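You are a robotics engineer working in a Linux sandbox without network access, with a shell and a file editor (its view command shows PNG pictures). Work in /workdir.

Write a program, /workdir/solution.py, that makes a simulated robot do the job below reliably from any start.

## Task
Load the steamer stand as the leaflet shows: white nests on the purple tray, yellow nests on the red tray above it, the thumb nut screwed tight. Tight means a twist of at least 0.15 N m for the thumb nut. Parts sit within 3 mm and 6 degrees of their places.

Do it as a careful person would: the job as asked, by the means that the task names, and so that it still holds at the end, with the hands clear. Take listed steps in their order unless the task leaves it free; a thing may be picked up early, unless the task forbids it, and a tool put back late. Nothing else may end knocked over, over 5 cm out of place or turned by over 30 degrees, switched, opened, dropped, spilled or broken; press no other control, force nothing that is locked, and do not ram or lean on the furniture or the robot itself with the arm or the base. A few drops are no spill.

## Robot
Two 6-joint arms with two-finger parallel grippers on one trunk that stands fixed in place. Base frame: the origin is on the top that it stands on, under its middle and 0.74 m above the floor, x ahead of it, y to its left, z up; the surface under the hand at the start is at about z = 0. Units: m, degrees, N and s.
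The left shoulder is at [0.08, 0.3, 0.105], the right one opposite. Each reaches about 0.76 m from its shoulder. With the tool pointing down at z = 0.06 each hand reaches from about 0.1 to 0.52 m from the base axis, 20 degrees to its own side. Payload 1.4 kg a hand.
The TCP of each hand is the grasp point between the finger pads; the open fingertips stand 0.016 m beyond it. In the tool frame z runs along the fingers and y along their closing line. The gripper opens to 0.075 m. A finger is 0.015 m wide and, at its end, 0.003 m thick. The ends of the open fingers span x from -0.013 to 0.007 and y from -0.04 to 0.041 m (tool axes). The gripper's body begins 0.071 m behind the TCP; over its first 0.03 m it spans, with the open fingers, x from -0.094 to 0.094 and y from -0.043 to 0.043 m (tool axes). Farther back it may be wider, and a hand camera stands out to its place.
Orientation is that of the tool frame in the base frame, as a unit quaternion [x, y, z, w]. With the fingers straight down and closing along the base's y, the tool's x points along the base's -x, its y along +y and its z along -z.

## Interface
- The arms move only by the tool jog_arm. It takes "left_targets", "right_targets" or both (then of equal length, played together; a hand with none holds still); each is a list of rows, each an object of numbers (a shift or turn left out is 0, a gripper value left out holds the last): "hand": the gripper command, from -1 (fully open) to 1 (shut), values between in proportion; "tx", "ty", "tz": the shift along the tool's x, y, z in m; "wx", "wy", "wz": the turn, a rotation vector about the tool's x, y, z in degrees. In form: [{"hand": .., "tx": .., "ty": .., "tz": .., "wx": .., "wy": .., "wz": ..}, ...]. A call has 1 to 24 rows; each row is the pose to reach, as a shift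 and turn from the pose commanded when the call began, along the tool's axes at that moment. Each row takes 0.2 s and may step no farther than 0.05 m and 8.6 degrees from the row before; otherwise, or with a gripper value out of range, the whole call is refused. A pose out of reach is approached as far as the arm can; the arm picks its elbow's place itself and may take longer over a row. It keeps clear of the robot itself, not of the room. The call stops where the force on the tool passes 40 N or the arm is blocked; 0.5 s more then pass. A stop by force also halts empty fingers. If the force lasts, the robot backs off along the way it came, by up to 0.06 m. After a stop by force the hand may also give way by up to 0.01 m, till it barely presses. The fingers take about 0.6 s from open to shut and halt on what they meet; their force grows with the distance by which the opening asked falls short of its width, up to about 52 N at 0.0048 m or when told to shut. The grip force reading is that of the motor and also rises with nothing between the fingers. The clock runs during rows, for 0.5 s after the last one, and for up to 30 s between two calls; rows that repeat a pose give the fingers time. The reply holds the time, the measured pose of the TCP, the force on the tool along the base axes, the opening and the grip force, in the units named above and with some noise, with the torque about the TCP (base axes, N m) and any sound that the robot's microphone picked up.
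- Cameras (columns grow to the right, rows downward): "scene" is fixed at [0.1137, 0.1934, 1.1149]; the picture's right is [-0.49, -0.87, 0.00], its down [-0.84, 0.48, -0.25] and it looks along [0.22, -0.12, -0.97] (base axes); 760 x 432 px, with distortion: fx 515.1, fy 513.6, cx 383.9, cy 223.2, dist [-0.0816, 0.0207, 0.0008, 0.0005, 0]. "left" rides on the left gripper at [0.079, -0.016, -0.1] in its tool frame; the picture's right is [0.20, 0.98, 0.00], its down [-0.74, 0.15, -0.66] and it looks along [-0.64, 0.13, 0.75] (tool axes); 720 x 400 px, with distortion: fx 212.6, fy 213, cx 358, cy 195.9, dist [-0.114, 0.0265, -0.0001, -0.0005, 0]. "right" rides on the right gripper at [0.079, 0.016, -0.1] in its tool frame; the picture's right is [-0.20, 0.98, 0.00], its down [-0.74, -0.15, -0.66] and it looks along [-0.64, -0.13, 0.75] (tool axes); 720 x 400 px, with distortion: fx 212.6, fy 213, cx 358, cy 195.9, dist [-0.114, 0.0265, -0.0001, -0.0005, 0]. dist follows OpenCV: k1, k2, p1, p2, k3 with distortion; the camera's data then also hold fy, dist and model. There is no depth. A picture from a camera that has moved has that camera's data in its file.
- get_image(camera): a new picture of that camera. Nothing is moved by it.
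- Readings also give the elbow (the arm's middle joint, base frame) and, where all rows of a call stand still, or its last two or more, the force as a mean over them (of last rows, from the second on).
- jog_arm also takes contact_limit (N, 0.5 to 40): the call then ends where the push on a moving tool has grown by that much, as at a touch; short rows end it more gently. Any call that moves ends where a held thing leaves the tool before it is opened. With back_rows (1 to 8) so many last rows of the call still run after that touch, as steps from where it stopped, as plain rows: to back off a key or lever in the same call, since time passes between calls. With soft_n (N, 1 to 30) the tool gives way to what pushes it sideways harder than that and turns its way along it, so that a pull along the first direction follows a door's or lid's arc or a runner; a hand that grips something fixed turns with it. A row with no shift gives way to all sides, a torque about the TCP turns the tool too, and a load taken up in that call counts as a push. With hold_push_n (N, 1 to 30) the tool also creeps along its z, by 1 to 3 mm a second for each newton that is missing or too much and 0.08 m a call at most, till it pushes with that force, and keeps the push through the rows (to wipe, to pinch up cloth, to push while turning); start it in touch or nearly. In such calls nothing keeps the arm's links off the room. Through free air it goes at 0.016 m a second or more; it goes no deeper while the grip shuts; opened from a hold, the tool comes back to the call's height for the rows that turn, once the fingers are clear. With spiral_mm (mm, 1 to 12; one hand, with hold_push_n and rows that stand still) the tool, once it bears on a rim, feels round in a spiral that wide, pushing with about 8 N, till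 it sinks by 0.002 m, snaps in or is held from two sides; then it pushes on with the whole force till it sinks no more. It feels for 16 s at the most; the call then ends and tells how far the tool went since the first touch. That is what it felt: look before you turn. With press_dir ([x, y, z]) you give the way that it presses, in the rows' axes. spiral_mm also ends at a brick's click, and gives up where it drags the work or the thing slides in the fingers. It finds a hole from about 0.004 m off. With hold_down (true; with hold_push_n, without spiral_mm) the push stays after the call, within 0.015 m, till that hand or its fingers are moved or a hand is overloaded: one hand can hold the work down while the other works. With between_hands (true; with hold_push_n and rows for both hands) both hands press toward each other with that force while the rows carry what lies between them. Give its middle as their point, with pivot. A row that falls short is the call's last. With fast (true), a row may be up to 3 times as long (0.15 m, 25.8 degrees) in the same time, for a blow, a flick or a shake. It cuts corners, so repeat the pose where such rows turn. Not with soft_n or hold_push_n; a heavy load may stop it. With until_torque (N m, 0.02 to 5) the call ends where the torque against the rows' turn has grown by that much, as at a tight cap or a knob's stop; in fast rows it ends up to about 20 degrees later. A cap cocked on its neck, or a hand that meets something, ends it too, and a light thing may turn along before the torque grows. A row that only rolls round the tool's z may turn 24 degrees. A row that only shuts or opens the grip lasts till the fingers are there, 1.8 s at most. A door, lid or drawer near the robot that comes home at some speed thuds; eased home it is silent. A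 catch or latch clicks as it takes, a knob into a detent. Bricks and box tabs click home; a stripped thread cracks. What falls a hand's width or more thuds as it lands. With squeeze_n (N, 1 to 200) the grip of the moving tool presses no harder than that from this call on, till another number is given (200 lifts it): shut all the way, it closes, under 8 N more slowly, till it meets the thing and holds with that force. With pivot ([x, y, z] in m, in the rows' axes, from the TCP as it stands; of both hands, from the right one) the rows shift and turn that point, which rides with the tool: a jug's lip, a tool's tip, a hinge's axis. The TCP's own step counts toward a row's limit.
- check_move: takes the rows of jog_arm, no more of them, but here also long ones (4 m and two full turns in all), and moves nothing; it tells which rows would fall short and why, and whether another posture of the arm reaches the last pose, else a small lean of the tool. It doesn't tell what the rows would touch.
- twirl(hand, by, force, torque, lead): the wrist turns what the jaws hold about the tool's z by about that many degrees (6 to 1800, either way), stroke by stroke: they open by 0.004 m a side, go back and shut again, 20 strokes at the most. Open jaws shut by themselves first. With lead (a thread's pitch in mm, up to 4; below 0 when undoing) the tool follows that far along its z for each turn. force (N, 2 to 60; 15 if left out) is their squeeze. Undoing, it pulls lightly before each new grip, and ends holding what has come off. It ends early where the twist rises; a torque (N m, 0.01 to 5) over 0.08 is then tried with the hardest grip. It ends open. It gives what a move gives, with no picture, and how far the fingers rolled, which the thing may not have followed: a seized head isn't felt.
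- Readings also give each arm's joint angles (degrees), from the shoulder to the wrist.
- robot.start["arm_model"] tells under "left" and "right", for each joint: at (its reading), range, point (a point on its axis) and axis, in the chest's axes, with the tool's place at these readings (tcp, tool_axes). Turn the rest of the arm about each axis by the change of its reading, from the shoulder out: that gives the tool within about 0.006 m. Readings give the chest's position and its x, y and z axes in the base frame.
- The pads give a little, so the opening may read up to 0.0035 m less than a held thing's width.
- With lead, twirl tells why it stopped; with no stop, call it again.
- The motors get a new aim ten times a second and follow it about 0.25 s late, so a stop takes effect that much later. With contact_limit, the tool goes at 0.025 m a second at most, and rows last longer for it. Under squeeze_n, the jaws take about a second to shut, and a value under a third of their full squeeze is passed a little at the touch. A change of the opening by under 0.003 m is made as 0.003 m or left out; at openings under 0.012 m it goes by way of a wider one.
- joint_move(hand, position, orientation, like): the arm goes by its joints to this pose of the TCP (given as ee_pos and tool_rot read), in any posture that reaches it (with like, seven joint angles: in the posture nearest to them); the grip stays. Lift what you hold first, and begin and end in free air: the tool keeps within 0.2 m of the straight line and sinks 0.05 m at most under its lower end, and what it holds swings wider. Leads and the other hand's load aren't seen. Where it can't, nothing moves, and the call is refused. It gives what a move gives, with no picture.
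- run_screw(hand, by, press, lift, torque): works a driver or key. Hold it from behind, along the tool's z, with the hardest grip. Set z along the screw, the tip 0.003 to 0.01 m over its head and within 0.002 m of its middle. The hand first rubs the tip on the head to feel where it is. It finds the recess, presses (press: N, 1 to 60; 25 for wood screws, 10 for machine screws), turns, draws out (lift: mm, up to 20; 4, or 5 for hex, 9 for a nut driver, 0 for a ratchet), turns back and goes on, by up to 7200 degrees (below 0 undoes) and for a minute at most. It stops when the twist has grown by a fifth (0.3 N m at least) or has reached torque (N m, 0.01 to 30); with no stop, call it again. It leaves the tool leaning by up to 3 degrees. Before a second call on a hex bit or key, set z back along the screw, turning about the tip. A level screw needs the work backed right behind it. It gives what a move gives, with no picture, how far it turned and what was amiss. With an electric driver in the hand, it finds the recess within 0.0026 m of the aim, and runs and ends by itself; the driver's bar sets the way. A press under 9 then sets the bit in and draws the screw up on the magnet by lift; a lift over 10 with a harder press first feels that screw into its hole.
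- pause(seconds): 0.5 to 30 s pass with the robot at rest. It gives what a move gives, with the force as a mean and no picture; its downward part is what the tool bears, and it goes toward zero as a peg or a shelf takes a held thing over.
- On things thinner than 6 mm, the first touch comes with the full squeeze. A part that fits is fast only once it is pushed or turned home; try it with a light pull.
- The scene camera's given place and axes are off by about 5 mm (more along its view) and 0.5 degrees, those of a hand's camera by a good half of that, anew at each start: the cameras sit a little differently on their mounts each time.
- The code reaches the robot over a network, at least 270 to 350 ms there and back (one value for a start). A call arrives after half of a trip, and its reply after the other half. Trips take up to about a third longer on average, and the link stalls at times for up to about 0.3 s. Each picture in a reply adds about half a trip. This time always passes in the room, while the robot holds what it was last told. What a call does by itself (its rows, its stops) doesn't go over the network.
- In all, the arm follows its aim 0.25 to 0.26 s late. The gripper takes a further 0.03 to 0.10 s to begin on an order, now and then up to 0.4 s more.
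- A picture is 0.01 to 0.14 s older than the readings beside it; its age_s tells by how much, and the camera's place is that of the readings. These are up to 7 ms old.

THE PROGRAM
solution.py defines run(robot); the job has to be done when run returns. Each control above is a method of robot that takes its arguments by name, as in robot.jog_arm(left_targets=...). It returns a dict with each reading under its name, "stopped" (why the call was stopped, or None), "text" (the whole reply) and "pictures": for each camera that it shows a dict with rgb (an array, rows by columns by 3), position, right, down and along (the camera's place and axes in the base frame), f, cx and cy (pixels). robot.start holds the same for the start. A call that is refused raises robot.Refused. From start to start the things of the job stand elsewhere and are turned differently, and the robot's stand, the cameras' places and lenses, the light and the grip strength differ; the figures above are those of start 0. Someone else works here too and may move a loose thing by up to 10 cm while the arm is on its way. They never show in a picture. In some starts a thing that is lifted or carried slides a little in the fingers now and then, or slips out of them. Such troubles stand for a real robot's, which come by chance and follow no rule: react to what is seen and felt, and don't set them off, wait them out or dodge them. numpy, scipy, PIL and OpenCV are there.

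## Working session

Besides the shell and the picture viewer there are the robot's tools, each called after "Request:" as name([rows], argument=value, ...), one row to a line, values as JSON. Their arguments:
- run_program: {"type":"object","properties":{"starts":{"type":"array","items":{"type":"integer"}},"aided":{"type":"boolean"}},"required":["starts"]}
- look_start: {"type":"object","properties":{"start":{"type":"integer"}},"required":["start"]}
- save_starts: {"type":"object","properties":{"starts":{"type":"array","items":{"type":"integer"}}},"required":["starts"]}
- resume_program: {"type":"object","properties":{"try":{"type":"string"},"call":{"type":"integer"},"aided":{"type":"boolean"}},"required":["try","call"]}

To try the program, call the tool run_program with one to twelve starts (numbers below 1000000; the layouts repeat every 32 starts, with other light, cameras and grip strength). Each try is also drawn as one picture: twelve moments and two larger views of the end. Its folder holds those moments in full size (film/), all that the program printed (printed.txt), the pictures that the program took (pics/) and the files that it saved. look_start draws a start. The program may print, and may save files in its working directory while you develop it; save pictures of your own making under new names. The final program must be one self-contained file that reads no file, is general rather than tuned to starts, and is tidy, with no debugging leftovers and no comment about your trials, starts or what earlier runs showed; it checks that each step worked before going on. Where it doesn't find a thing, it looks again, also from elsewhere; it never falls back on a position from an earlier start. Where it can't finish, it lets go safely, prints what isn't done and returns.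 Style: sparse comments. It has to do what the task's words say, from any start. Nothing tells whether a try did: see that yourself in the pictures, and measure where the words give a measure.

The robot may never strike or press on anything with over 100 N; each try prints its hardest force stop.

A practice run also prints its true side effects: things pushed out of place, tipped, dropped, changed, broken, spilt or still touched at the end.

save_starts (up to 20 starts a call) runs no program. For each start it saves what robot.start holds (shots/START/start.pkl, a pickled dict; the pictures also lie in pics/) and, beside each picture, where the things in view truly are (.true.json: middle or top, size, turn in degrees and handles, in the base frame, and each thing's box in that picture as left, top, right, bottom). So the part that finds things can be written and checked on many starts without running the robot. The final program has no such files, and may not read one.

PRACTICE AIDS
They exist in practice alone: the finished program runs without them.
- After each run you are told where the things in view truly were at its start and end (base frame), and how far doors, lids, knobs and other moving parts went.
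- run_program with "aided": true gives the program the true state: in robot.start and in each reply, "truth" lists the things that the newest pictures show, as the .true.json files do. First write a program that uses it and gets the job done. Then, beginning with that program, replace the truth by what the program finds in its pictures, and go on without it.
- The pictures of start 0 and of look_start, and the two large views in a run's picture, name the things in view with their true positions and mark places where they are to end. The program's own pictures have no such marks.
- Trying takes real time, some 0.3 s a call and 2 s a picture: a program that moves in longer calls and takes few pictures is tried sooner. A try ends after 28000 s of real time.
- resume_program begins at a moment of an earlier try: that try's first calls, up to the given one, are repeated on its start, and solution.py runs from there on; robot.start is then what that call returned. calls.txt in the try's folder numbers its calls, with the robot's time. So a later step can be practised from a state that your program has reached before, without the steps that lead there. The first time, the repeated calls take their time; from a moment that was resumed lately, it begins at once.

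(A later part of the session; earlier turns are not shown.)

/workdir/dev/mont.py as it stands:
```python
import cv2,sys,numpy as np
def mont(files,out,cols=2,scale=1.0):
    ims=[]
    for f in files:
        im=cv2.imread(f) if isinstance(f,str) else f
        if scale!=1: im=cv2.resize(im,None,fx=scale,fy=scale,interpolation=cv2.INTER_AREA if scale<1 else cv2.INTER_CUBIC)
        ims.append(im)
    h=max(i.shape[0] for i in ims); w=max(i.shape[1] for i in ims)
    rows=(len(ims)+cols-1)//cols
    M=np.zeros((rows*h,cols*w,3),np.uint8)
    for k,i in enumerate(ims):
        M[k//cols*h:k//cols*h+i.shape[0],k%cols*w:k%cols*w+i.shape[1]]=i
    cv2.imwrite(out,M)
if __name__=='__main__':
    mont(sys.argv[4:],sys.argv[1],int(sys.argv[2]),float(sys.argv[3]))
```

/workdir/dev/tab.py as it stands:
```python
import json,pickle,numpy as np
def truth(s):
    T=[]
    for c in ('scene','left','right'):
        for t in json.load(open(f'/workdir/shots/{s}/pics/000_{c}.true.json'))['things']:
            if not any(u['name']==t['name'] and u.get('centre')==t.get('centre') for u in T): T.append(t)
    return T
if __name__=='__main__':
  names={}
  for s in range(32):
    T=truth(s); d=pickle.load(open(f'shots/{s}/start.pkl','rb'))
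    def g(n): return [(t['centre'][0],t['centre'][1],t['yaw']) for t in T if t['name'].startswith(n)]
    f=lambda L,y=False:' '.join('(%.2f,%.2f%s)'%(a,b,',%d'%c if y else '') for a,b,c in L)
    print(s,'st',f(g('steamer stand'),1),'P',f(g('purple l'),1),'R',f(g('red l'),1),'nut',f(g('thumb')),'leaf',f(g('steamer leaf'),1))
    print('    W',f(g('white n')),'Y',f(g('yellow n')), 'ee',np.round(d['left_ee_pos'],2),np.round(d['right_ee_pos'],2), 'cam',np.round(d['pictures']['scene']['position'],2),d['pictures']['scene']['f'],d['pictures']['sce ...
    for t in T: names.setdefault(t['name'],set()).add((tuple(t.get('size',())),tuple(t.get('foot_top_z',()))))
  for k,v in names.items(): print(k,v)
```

Request:
run_program(starts=[20], aided=true)

```text
start 20: the program ran to its end; ended at 77 s after 53 calls; force stops 0; side effects: none; picture: runs/005_start20/film.png
truly, at the start (base frame, m): steamer stand middle [0.326, 0.059, 0.074], turned -85.0 degrees; purple lined steaming tray middle [0.25, 0.375, 0.025], turned 89.0 degrees; white noodle nest middle [0.51, 0.111, 0.009], turned -146.0 degrees; white noodle nest middle [0.409, 0.218, 0.009], turned 8.0 degrees; white noodle nest middle [0.481, 0.323, 0.009], turned 142.0 degrees; white noodle nest middle [0.636, 0.414, 0.009], turned 84.0 degrees; red lined steaming tray middle [0.267, -0.23, 0.025], turned 159.0 degrees; yellow noodle nest middle [0.485, 0.025, 0.009], turned 92.0 degrees; yellow noodle nest middle [0.51, -0.063, 0.009], turned 127.0 degrees; yellow noodle nest middle [0.467, -0.217, 0.009], turned 151.0 degrees; yellow noodle nest middle [0.645, -0.282, 0.009], turned 9.0 degrees; thumb nut middle [0.151, 0.058, 0.012], turned 177.0 degrees; plunger cap middle [0.375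, 0.51, 0.011], turned 90.0 degrees; stiff dough ball middle [0.265, 0.545, 0.023], turned 90.0 degrees; plunger peg middle [0.375, 0.585, 0.053], turned 90.0 degrees; steamer leaflet middle [0.671, 0.09, 0.133], turned -91.0 degrees
truly, at the end (base frame, m): steamer stand middle [0.326, 0.059, 0.074], turned -85.0 degrees; purple lined steaming tray middle [0.25, 0.375, 0.025], turned 89.0 degrees; white noodle nest middle [0.51, 0.111, 0.009], turned -146.0 degrees; white noodle nest middle [0.409, 0.218, 0.009], turned 8.0 degrees; white noodle nest middle [0.481, 0.323, 0.009], turned 142.0 degrees; white noodle nest middle [0.636, 0.414, 0.009], turned 84.0 degrees; red lined steaming tray middle [0.267, -0.23, 0.025], turned 159.0 degrees; yellow noodle nest middle [0.485, 0.025, 0.009], turned 92.0 degrees; yellow noodle nest middle [0.51, -0.063, 0.009], turned 127.0 degrees; yellow noodle nest middle [0.467, -0.217, 0.009], turned 151.0 degrees; yellow noodle nest middle [0.645, -0.282, 0.009], turned 9.0 degrees; thumb nut middle [0.151, 0.058, 0.012], turned 177.0 degrees; steamer leaflet middle [0.671, 0.09, 0.133], turned -91.0 degrees
r [-1.1 -2.6 -3.4] [-0.4 -0.2 -0.6] None F [-1.8, -1.0, -2.6] q [-16.0, -10.8, 0.0, 104.0, 76.8, 90.1, 3.5] []
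tcp [0.264 0.381 0.07 ]
left err [ 1.5 -1.4  4. ] [ 0.  -0.7  0.1] None F [1.0, -1.2, 1.9] q [-21.1, 8.3, 0.0, 109.7, 71.3, 90.0, -1.0] []
tcp [0.255 0.389 0.054]
left err [-0.2 -0.4 -0.3] [-0.4  0.9 -1.3] None F [3.2, 1.8, 1.4] q [-30.2, -1.2, 0.0, 122.3, 59.8, 90.1, 28.5] []
tcp [0.265 0.374 0.048]
left err [-1.4  2.7  0.2] [0.1 1.  1.4] None F [1.9, 0.6, 0.8] q [-18.0, -8.5, 0.0, 129.1, 52.2, 84.4, -36.3] []
left err [ 4.2 -0.8  1. ] [-0.1 -0.  -2.1] None F [1.5, -0.3, 0.7] q [-21.5, -28.5, 0.0, 132.2, 51.3, 88.4, -3.3] []
left err [-0.6 -1.5 32. ] [-1.4  3.3 -0.9] None F [3.3, 0.3, 1.9] q [-22.0, -31.0, 0.0, 139.2, 45.3, 88.5, -2.4] []
left err [-0.2 -1.1 31.7] [-6.2 16.8 -0.9] None F [2.6, -0.2, 1.8] q [-22.0, -31.4, 0.0, 139.7, 44.8, 88.5, -2.4] []
left err [26.  11.2 23.4] [-5.5 13.9 -0.3] None F [-2.0, -0.7, -1.8] q [-21.7, 1.0, 0.0, 99.4, 79.6, 89.5, -2.0] []
left err [5.1 3.9 0.4] [-5.5 15.8  0.8] None F [-4.9, 1.0, -1.5] q [8.8, 35.4, 0.0, 69.6, 79.7, 82.0, -0.1] []
left err [-13.4   1.3   0.3] [-5.2 18.  -0.1] None F [4.4, -0.6, -0.6] q [9.6, 35.1, 0.0, 82.3, 69.6, 81.8, -0.3] []
left err [-16.4  -0.2  -1.8] [-5.6 19.1 -0.5] None F [3.4, 0.0, 0.4] q [9.5, 12.9, 0.0, 112.7, 37.2, 81.8, 2.9] []
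left err [40.9 11.2 11.3] [-6.2 13.   0.3] None F [-5.3, 0.6, -3.5] q [9.3, 11.7, 0.0, 78.7, 86.3, 81.8, 0.9] []
left err [29.8 11.1 66.7] [-5.7 14.   0.9] None F [-2.6, 2.8, -2.8] q [54.0, 10.1, 0.0, 85.9, 87.6, 75.2, -5.6] []
left err [12.6  4.7 71.8] [-4.9 14.5 -0.1] None F [1.4, -1.7, 0.6] q [57.4, 9.9, 0.0, 101.1, 72.9, 75.1, -3.2] []
left err [ 8.5  2.6 71.2] [-5.  15.5 -0.8] None F [1.4, -1.6, 2.4] q [56.7, -17.8, 0.0, 127.7, 43.6, 74.2, 3.9] []
left err [41.3 -2.3 34.9] [-8.  12.3  0.7] None F [-3.0, 0.4, -2.5] q [35.5, -13.9, 0.0, 98.4, 86.3, 70.6, -20.4] []
left err [-66.8 -66.4  -0.4] [12.6 18.7 20.3] None F [-2.0, -0.5, -2.0] q [19.7, -11.1, 0.0, 98.2, 87.1, 62.1, -42.6] []
right err [-2.3 -0.2 -0.8] [-0.   1.7 -0.4] None F [2.2, 0.8, 2.7] q [37.9, -12.1, 0.0, 92.2, 61.5, 84.9, -4.5] []
left err [-11.3 -58.9 -41.9] [12.5 19.8 17.8] None F [-2.3, 2.0, -4.0] q [40.1, 7.4, 0.0, 79.5, 71.3, 69.1, -12.0] []
right err [ 1.2  0.9 -0.7] [ 0.8 -0.3  1.7] None F [-1.8, -3.0, -3.6] q [43.2, 4.6, 0.0, 70.8, 84.6, 105.9, 38.9] []
right err [37.7 -0.8 25.1] [  7.9 -10.9 -10.6] None F [12.0, -2.1, 9.0] q [51.8, 5.8, 0.0, 70.7, 78.1, 116.6, -31.7] []
```

```bash
cd /workdir/runs/005_start20; head -22 printed.txt | cut -c1-150; python3 -c "
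import pickle
L=pickle.load(open('log.pkl','rb'))
for i,(n,k,r) in enumerate(L):
    ex={a:b for a,b in r.items() if not a.startswith(('left_','right_','chest','left joints','right joints')) and a not in ('text','truth','pictures','t','taken','stopped')}
    if ex: print(i+1,n,ex)
"; cd pics; ls *left.png *right.png | tr '\n' ' '; python3 -c "
import cv2,sys,glob
sys.path.insert(0,'/workdir/dev')
from mont import mont
F=sorted(glob.glob('*left.png'))[1:]
I=[cv2.rotate(cv2.imread(f),cv2.ROTATE_180) for f in F]
for f,i in zip(F,I): cv2.putText(i,f,(5,20),0,.6,(0,255,0),2)
mont(I[1:7],'/workdir/dev/m1.png',2,1.3)
mont(I[7:13],'/workdir/dev/m2.png',2,1.3)
mont(I[13:],'/workdir/dev/m3.png',2,1.)
"
```

```text
left err [-1.2 -2.8  0.9] [-0.7  0.7 -0. ] None F [4.0, 0.0, 2.8] q [0.2, -0.1, 0.0, 87.0, 73.8, 89.4, 0.3] []
left err [-1.1  0.2  0.8] [-0.7 -0.4 -0.2] None F [-3.8, 3.1, -4.9] q [38.0, 8.6, 0.0, 75.4, 75.2, 90.7, 2.6] []
tcp [0.354 0.039 0.168]
left err [-3.9  7.8 -0.2] [0.9 0.7 1.3] None F [-2.6, 3.6, -2.6] q [40.8, 18.3, 0.0, 73.1, 69.9, 87.6, -7.4] []
tcp [0.371 0.024 0.15 ]
left err [0.7 1.2 1.2] [-1.  -0.3  0.6] None F [-4.9, 5.0, -3.2] q [41.4, 32.4, 0.0, 55.9, 78.9, 87.8, -7.8] []
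tcp [0.368 0.05  0.157]
left err [-2.8 -3.2 -7.5] [ 0.8  1.5 -1.5] None F [4.3, -3.8, 1.7] q [39.6, 26.4, 0.0, 65.6, 75.1, 93.1, 12.7] []
tcp [0.343 0.02  0.157]
left err [ 2.1  2.1 -4.5] [ 0.4 -0.   1.3] None F [-0.7, 1.7, -1.9] q [44.4, 26.0, 0.0, 65.3, 76.4, 81.8, -33.5] []
left err [ 1.  -3.4  4. ] [-0.6 -0.5 -2.3] None F [0.8, -1.2, 2.9] q [43.3, -13.1, 0.0, 99.0, 68.4, 88.3, -3.6] []
left err [-4.6  6.5  2.3] [ 1.   1.3 -0.6] None F [0.7, 1.3, 2.2] q [47.5, -9.2, 0.0, 120.0, 40.8, 90.7, 1.9] []
left err [-11.    8.   -3.3] [2.6 2.8 0.6] None F [-4.5, -0.5, 5.8] q [43.7, -18.5, 0.0, 144.0, 18.3, 89.5, -0.5] []
left err [ 5.7 -5.7  2.5] [-2.  -2.1  0.2] None F [-2.1, 1.7, -2.2] q [43.3, -14.2, 0.0, 100.8, 65.5, 89.4, -1.4] []
left err [-1.1 -2.6 -3.4] [-0.4 -0.2 -0.6] None F [-1.8, -1.0, -2.6] q [-16.0, -10.8, 0.0, 104.0, 76.8, 90.1, 3.5] []
tcp [0.264 0.381 0.07 ]
left err [ 1.5 -1.4  4. ] [ 0.  -0.7  0.1] None F [1.0, -1.2, 1.9] q [-21.1, 8.3, 0.0, 109.7, 71.3, 90.0, -1.0] []
tcp [0.255 0.389 0.054]
left err [-0.2 -0.4 -0.3] [-0.4  0.9 -1.3] None F [3.2, 1.8, 1.4] q [-30.2, -1.2, 0.0, 122.3, 59.8, 90.1, 28.5] []
tcp [0.265 0.374 0.048]
left err [-1.4  2.7  0.2] [0.1 1.  1.4] None F [1.9, 0.6, 0.8] q [-18.0, -8.5, 0.0, 129.1, 52.2, 84.4, -36.3] []
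left err [ 4.2 -0.8  1. ] [-0.1 -0.  -2.1] None F [1.5, -0.3, 0.7] q [-21.5, -28.5, 0.0, 132.2, 51.3, 88.4, -3.3] []
27 jog_arm {'left hand out of reach, approached as far as the arm can': "row 2 (row 2: the arm would meet the robot's body; short by 0.029 m and 3.0 degrees)"}
29 jog_arm {'left hand out of reach, approached as far as the arm can': "row 1 (row 1: the arm would meet the robot's body; short by 0.0 m and 5.0 degrees)"}
38 jog_arm {'left hand out of reach, approached as far as the arm can': 'row 6 (row 6: joint 4 at its end (1 is at the shoulder); short by 0.016 m and 2.0 degrees)'}
44 jog_arm {'left hand out of reach, approached as far as the arm can': 'row 6 (row 6: joint 4 at its end (1 is at the shoulder); short by 0.023 m and 2.0 degrees)'}
45 jog_arm {'left hand out of reach, approached as far as the arm can': 'row 2 (row 2: joint 4 at its end (1 is at the shoulder); short by 0.01 m and 2.0 degrees)'}
000_left.png 000_right.png 005_left.png 007_left.png 009_left.png 012_left.png 014_left.png 018_left.png 020_left.png 025_left.png 028_left.png 031_left.png 034_left.png 037_left.png 041_left.png 043_left.png 045_left.png 050_left.png 053_left.png 059_left.png 060_right.png 063_left.png 065_left.png 
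```

View /workdir/dev/m1.png

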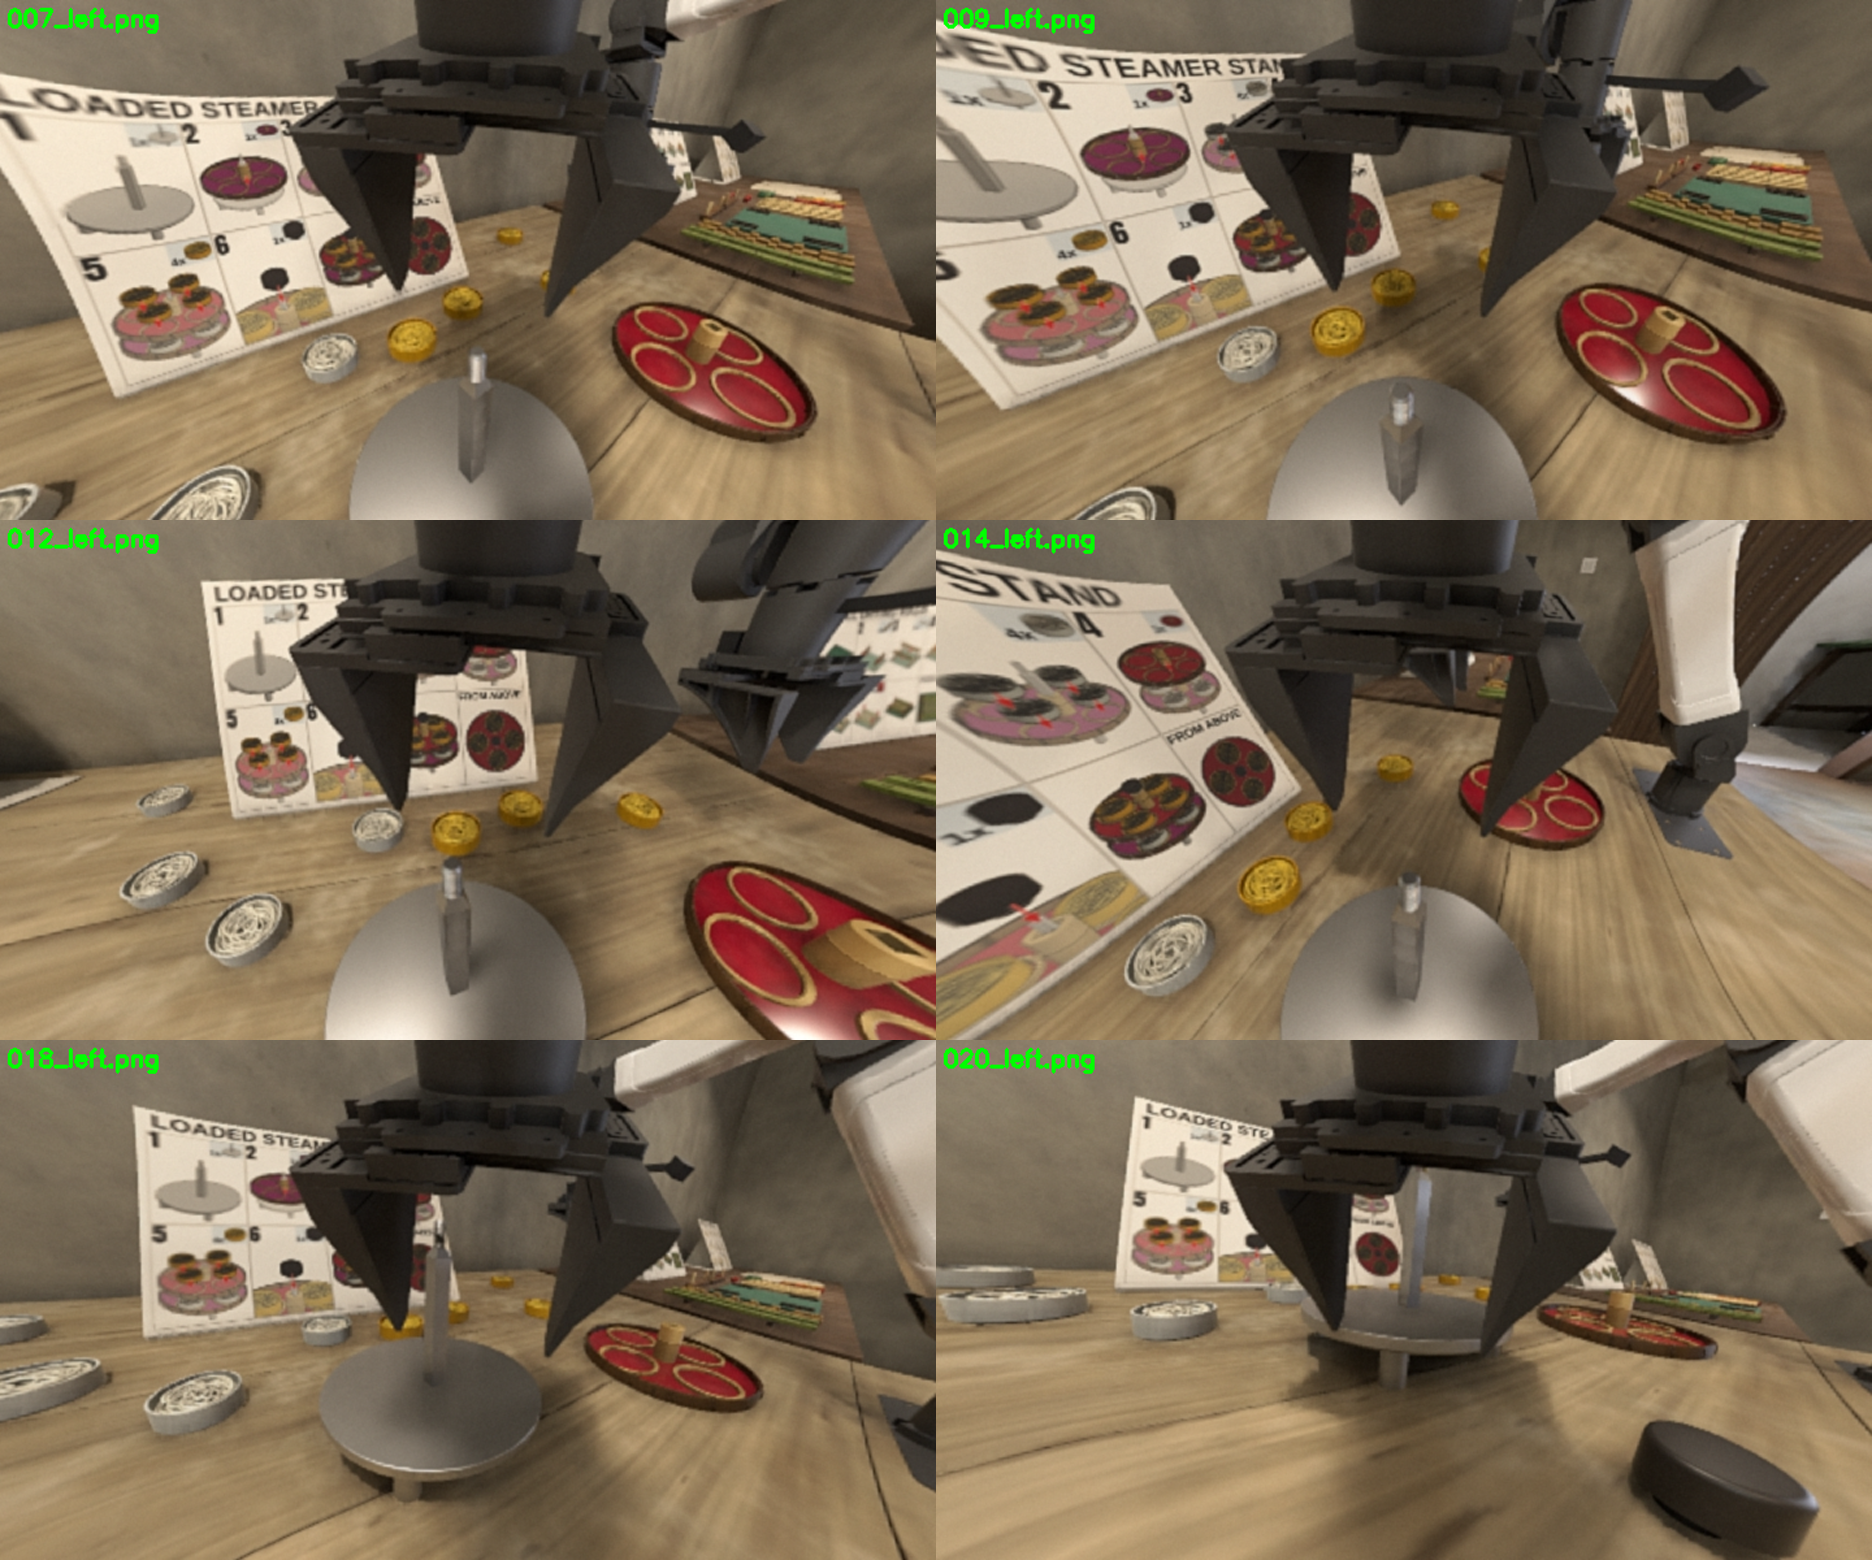

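View /workdir/dev/m2.png

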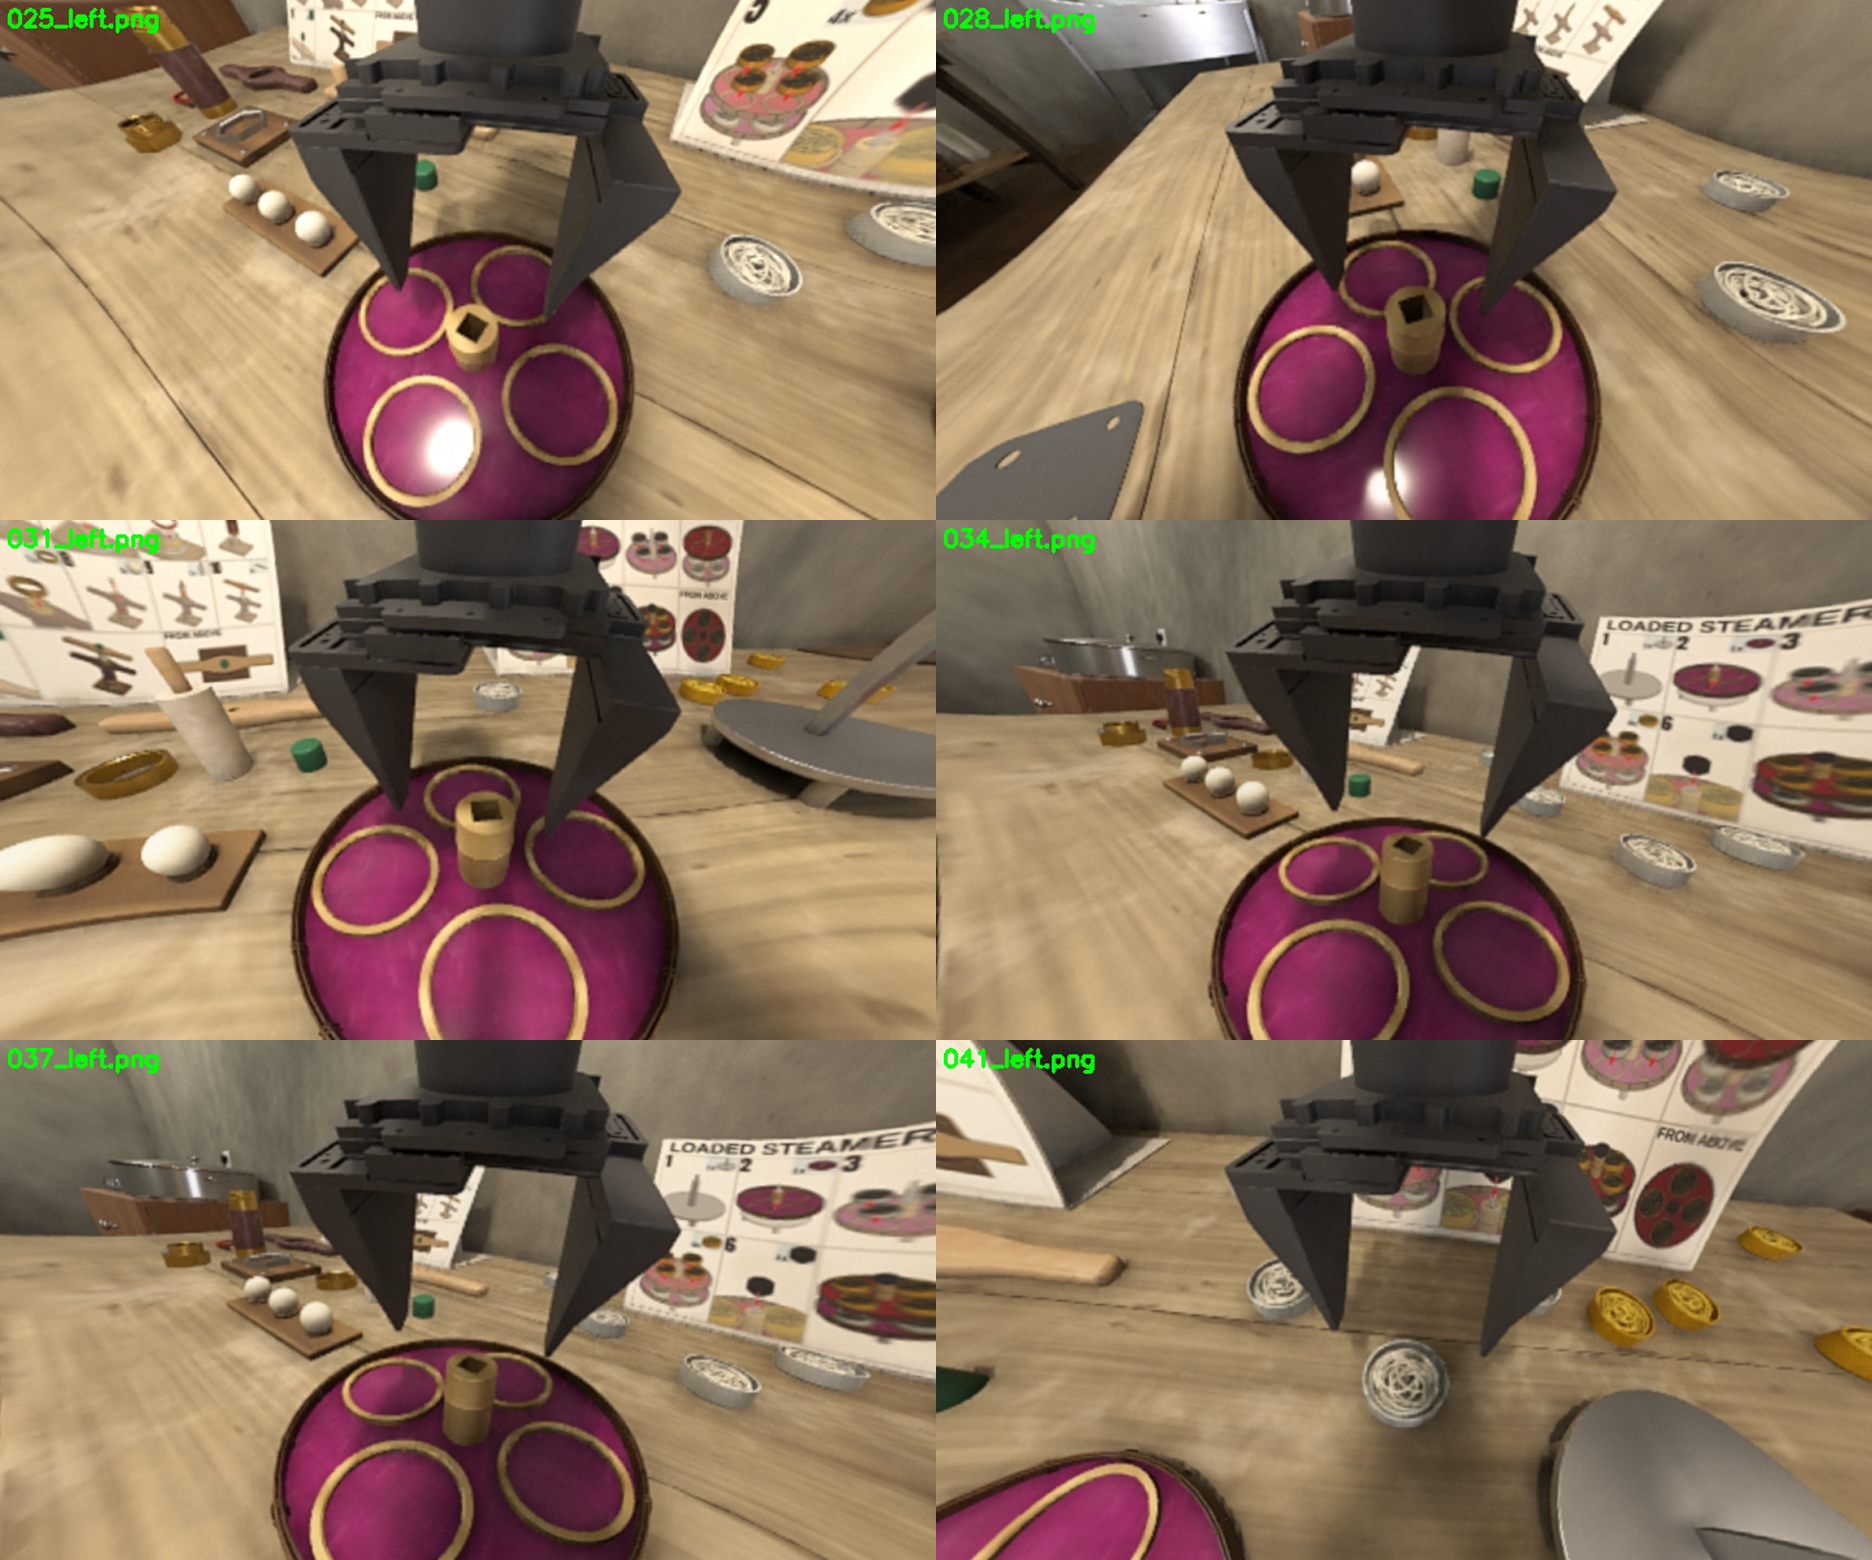

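View /workdir/dev/m3.png

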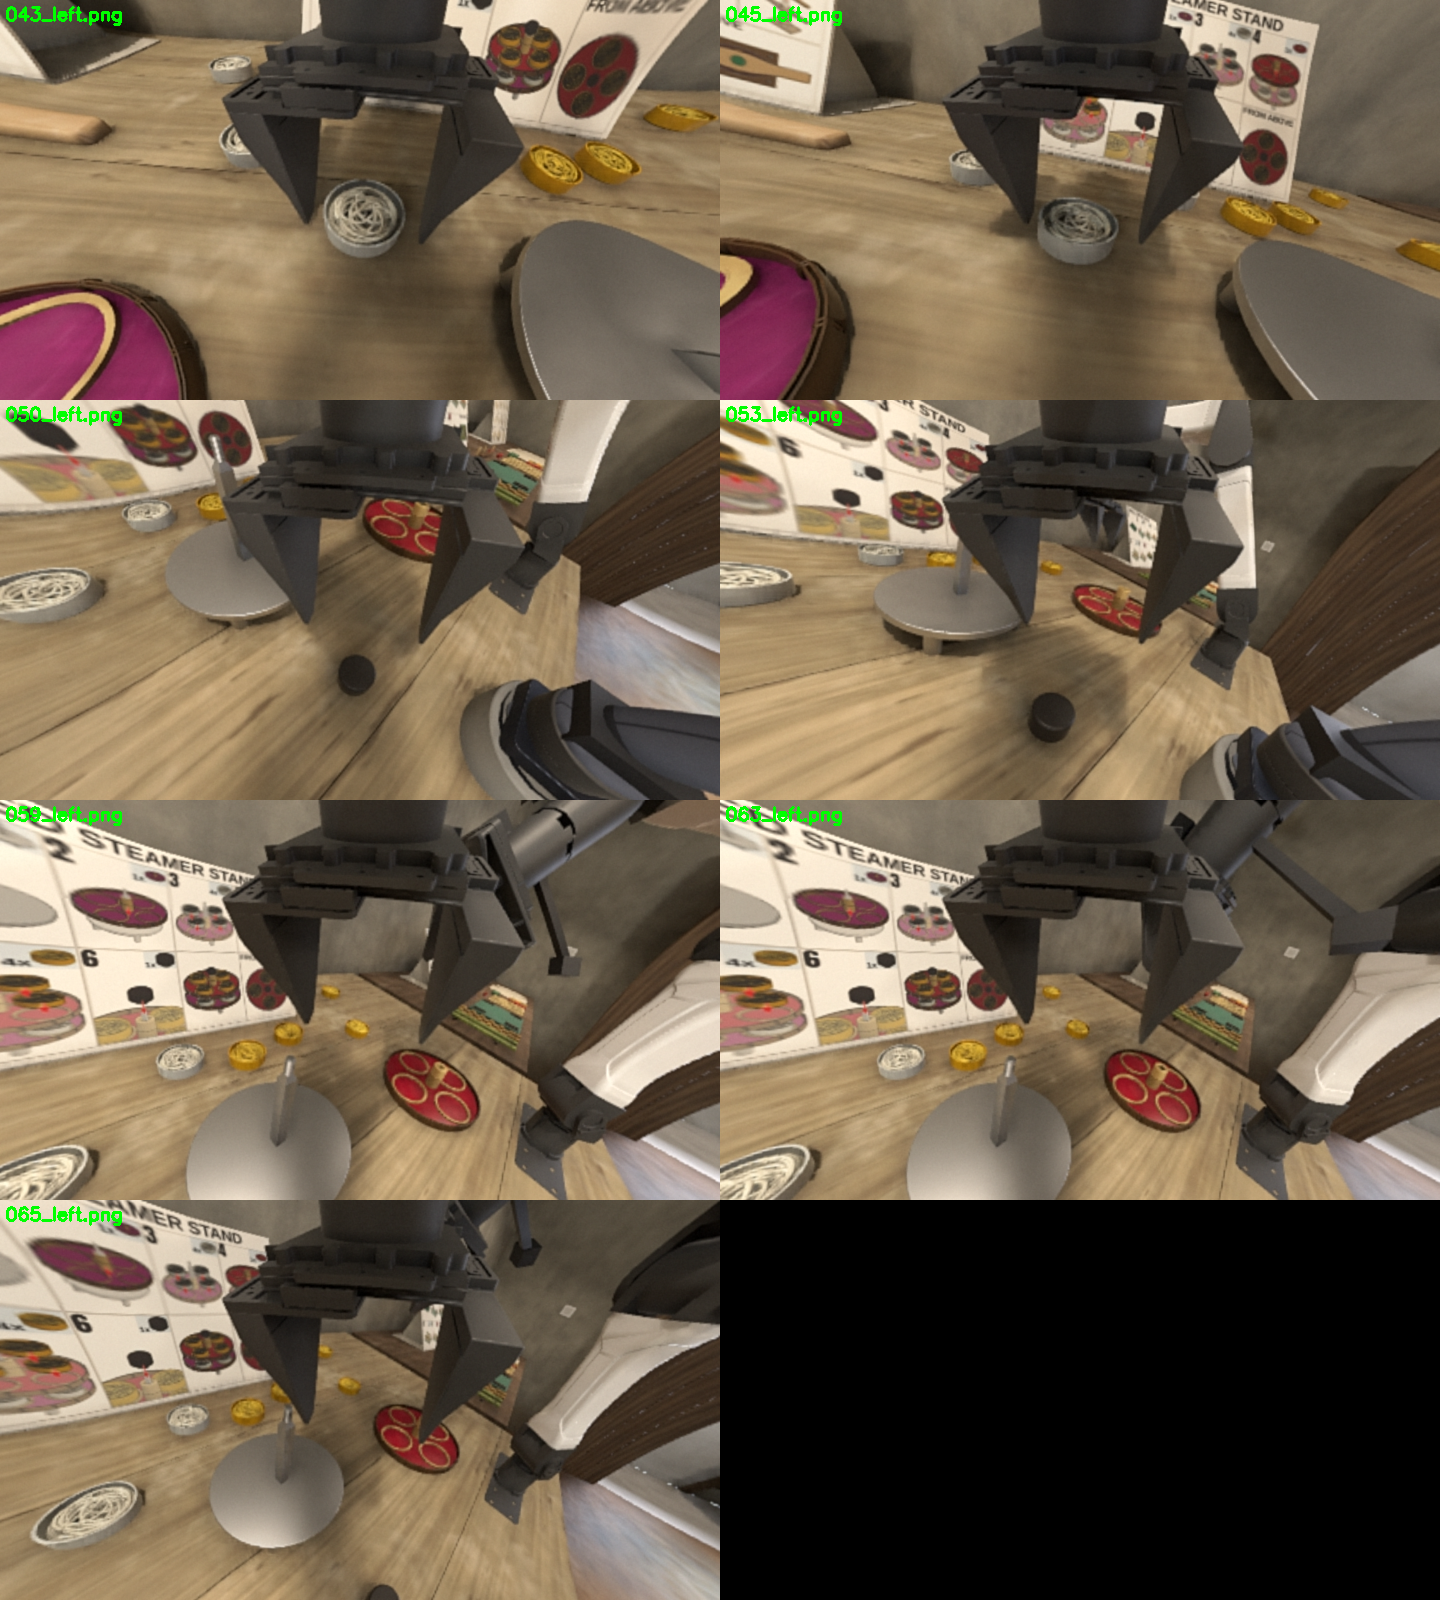

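```bash
cd /workdir
cat > dev/vis0.py <<'E'
import numpy as np,cv2,json,pickle
from scipy.spatial.transform import Rotation as Rot
from scipy.optimize import least_squares
class Cam:
    def __init__(s,p):
        s.rgb=p['rgb'].astype(np.float32); s.f=np.array([p['f'],p.get('fy',p['f'])]); s.c=np.array([p['cx'],p['cy']]); s.k=np.array(p.get('dist',[0]*5),float)
        s.R=Rot.from_matrix(np.array([p['right'],p['down'],p['along']]).T).as_matrix(); s.p=np.array(p['position'],float)
    def pix(s,X):
        x=X[...,0]/X[...,2];y=X[...,1]/X[...,2];r=x*x+y*y;k=s.k
        g=1+r*(k[0]+r*(k[1]+r*k[4]))
        return np.stack([x*g+2*k[2]*x*y+k[3]*(r+2*x*x),y*g+k[2]*(r+2*y*y)+2*k[3]*x*y],-1)*s.f+s.c
    def proj(s,P,pose=None):
        p,R=(s.p,s.R) if pose is None else pose
        return s.pix((np.asarray(P)-p)@R)
def load(f):
    p=json.load(open(f[:-4]+'.json')); p['rgb']=cv2.imread(f)[...,::-1]; return Cam(p)
def samp(I,uv):
    sh=uv.shape[:-1]; u=uv.reshape(sh[0],-1,2).astype(np.float32)
    return cv2.remap(I,u[...,0],u[...,1],cv2.INTER_LINEAR,borderMode=cv2.BORDER_REPLICATE).reshape(sh+I.shape[2:])
def circ(c,r,z,n=48):
    a=np.arange(n)*2*np.pi/n; return np.c_[c[0]+r*np.cos(a),c[1]+r*np.sin(a),np.full(n,z)]
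def draw(cam,pts,pose=None,box=None,k=4,flip=True):
    im=cv2.resize(cam.rgb[...,::-1].clip(0,255).astype(np.uint8),None,fx=k,fy=k,interpolation=cv2.INTER_CUBIC)
    U=[]
    for P in pts:
        uv=cam.proj(P,pose); U.append(uv)
        for u in uv:
            if np.abs(u).max()<3000: cv2.circle(im,tuple(np.round((u+.5)*k-.5).astype(int)),1,(0,255,0),-1)
    if box is None:
        U=np.vstack(U); box=np.r_[U.min(0)-15,U.max(0)+15]
    b=(np.clip(box,0,2000)*k).astype(int); im=im[b[1]:b[3],b[0]:b[2]]
    return cv2.rotate(im,cv2.ROTATE_180) if flip else im
E
cat > dev/t1.py <<'E'
from vis0 import *
from mont import mont
D='/workdir/runs/005_start20/pics/'
def crop(n,b,k):
    im=cv2.rotate(cv2.imread(D+n),cv2.ROTATE_180)[b[1]:b[3],b[0]:b[2]]
    return cv2.resize(im,None,fx=k,fy=k,interpolation=cv2.INTER_CUBIC)
mont([crop('009_left.png',(320,280,400,400),5),crop('012_left.png',(310,250,390,370),5),crop('018_left.png',(296,135,376,255),5),crop('031_left.png',(335,190,415,310),5)],'m1.png',4)
E
cd dev; python3 t1.py
```

```text
(no output)
```

View /workdir/dev/m1.png

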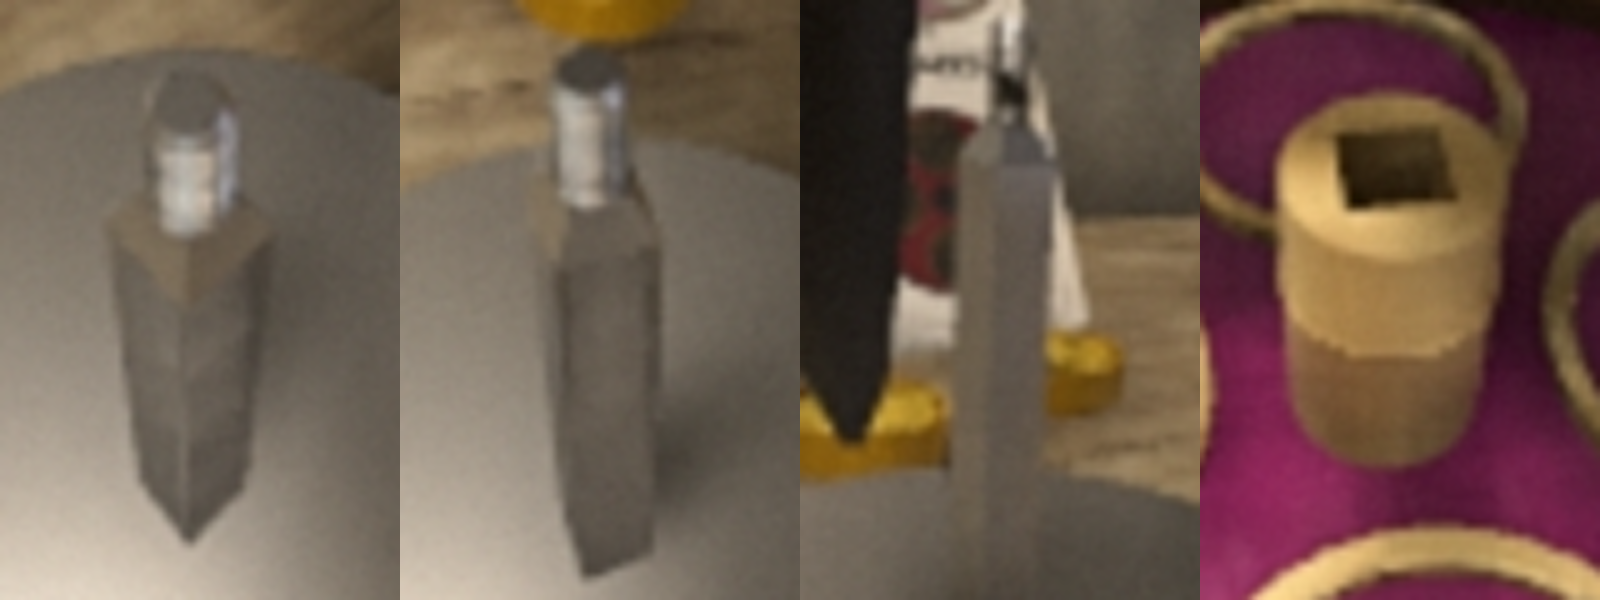

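```bash
cd /workdir/dev; cat > t2.py <<'E'
from vis0 import *
from mont import mont
from scipy.optimize import minimize
D='/workdir/runs/005_start20/pics/'
names=['025','028','031','034','037']
C=[load(D+n+'_left.png') for n in names]
O=np.array([.25,.375,0]); yaw=np.radians(89)
def pose(c,x): 
    r=Rot.from_rotvec(x[3:]).as_matrix()
    return c.p+x[:3],r@c.R
def rings(Rc,r,z,y0,n=40):
    P=[];N=[]
    a=np.arange(n)*2*np.pi/n; d=np.c_[np.cos(a),np.sin(a),0*a]
    for k in range(4):
        b=y0+k*np.pi/2
        P.append(O+[Rc*np.cos(b),Rc*np.sin(b),z]+r*d);N.append(d)
    return np.vstack(P),np.vstack(N)
X=[]
for c in C:
    F=c.rgb[...,1]/(c.rgb[...,0]+5); F=cv2.GaussianBlur(F,(0,0),1.5)-cv2.GaussianBlur(F,(0,0),6)
    best=(-1e9,)
    for y0 in (0,np.pi/4):
      P,_=rings(.06,.032,.008,yaw+y0)
      uv=c.proj(P)
      for dx in range(-30,31,2):
        for dy in range(-30,31,2):
            s=samp(F,uv+[dx,dy]).mean()
            if s>best[0]: best=(s,dx,dy,y0)
    print(best)
    P,_=rings(.06,.032,.008,yaw+best[3])
    x0=np.r_[0,0,0,c.R@np.array([best[2],-best[1],0])/212]
    r=minimize(lambda x:-samp(F,c.proj(P,pose(c,x*[1,1,1,5,5,5]))).mean(),x0/5,method='Powell',options=dict(direc=np.eye(6)*.001))
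    X.append(r.x*[1,1,1,5,5,5]); print(r.fun,np.round(r.x[:3]*1000,1),np.round(np.degrees(r.x[3:]*5),1))
y0=yaw+best[3]
dims=np.array([.06,.030,.034,.003]); zf=.005
def model(c,x,dm):
    ps=pose(c,x); out=[]
    for r,sg in ((dm[1],-1),(dm[2],1)):
        P,N=rings(dm[0],r,zf,y0); N=N*sg
        away=((ps[0]-P)*N).sum(1)<0
        P[:,2]+=away*dm[3]
        uv=c.proj(P,ps); t=c.proj(P+1e-4*np.cross([0,0,1],N),ps)-uv
        n=np.c_[t[:,1],-t[:,0]]; n/=np.linalg.norm(n,axis=1)[:,None]
        n*=np.sign(((c.proj(P+1e-4*N,ps)-uv)*n).sum(1))[:,None]
        out.append((uv,n))
    return np.vstack([o[0] for o in out]),np.vstack([o[1] for o in out])
for L in (4,4,3,3,2,2,2):
    obs=[]
    for c,x in zip(C,X):
        F=c.rgb[...,0]-c.rgb[...,1]
        uv,n=model(c,x,dims); o=np.arange(-L,L+.01,.25)
        g=samp(F,uv[:,None]+n[:,None]*(o+.6)[None,:,None])-samp(F,uv[:,None]+n[:,None]*(o-.6)[None,:,None])
        g=cv2.GaussianBlur(g,(7,1),1.5)
        k=g.argmax(1); ok=(g.max(1)>8)&(k>0)&(k<len(o)-1)&(uv[:,1]>3)
        obs.append((uv+n*o[k][:,None],n,ok))
    def res(v):
        return np.concatenate([(((model(c,v[4+6*i:10+6*i],v[:4])[0]-ob[0])*ob[1]).sum(1))[ob[2]] for i,(c,ob) in enumerate(zip(C,obs))]+[1e4*np.array([v[0]-.06])])
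    r=least_squares(res,np.r_[dims,np.ravel(X)],loss='cauchy',f_scale=.4,x_scale=.001); dims=r.x[:4]; X=r.x[4:].reshape(-1,6)
    print(dims,np.median(np.abs(r.fun)),len(r.fun))
ims=[]
for c,x in zip(C,X):
    print(np.round(x[:3]*1000,1),np.round(np.degrees(x[3:]),2))
    ims.append(draw(c,[rings(dims[0],dims[1],zf+dims[3],y0)[0],rings(dims[0],dims[2],zf+dims[3],y0)[0],circ(O,.098,0,90),circ(O,.098,.012,90),circ(O,.014,.05,20),circ(O,.013,zf,20)],pose(c,x),k=3))
mont(ims[1:4:2],'m1.png',2); print(np.degrees(y0))
pickle.dump((X,dims),open('t2.pkl','wb'))
E
python3 t2.py
```

```text
(np.float32(0.13790166), -6, -2, 0)
-0.18405738 [-1.5 -0.1  5.3] [ 1.2  0.4 -0.4]
(np.float32(0.11804788), -6, -2, 0)
-0.16842577 [-2.4 -1.8  5. ] [ 0.6  1.  -0.2]
(np.float32(0.054559093), -8, 0, 0)
-0.17298476 [-7.1  2.4  7.5] [1.7 0.1 0.4]
(np.float32(0.06608077), -8, -2, 0)
-0.16499719 [-8.2 -5.4  3. ] [ 1.9 -0.4  1.2]
(np.float32(0.06455884), -8, -2, 0)
-0.16429004 [-9.1 -4.7  2.5] [ 1.7 -0.7  1.1]
[0.06       0.02988943 0.03497425 0.00388834] 0.18772678779591584 851
[0.06       0.02990834 0.03496202 0.00393152] 0.23724965910699858 857
[0.06       0.029905   0.03495333 0.00393408] 0.2375346116396786 856
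[0.06       0.0299079  0.03496962 0.00390585] 0.24109072063124803 858
[0.06       0.02991721 0.03494683 0.00398374] 0.23716322217692684 855
[0.06       0.02991313 0.03495248 0.00394835] 0.23992915857816718 852
[0.06       0.02990632 0.03495652 0.00393323] 0.2451760530571087 854
[-8.5 -2.8  4.4] [ 2.08 -1.5  -0.68]
[-6.7 -5.5  2.8] [ 2.02 -0.3  -0.38]
[-10.6   1.2   5.8] [ 2.09 -1.11  0.48]
[-11.2  -4.    3. ] [ 1.55 -1.    0.76]
[-11.2  -4.2   2.7] [ 1.6  -0.98  0.78]
89.0
```

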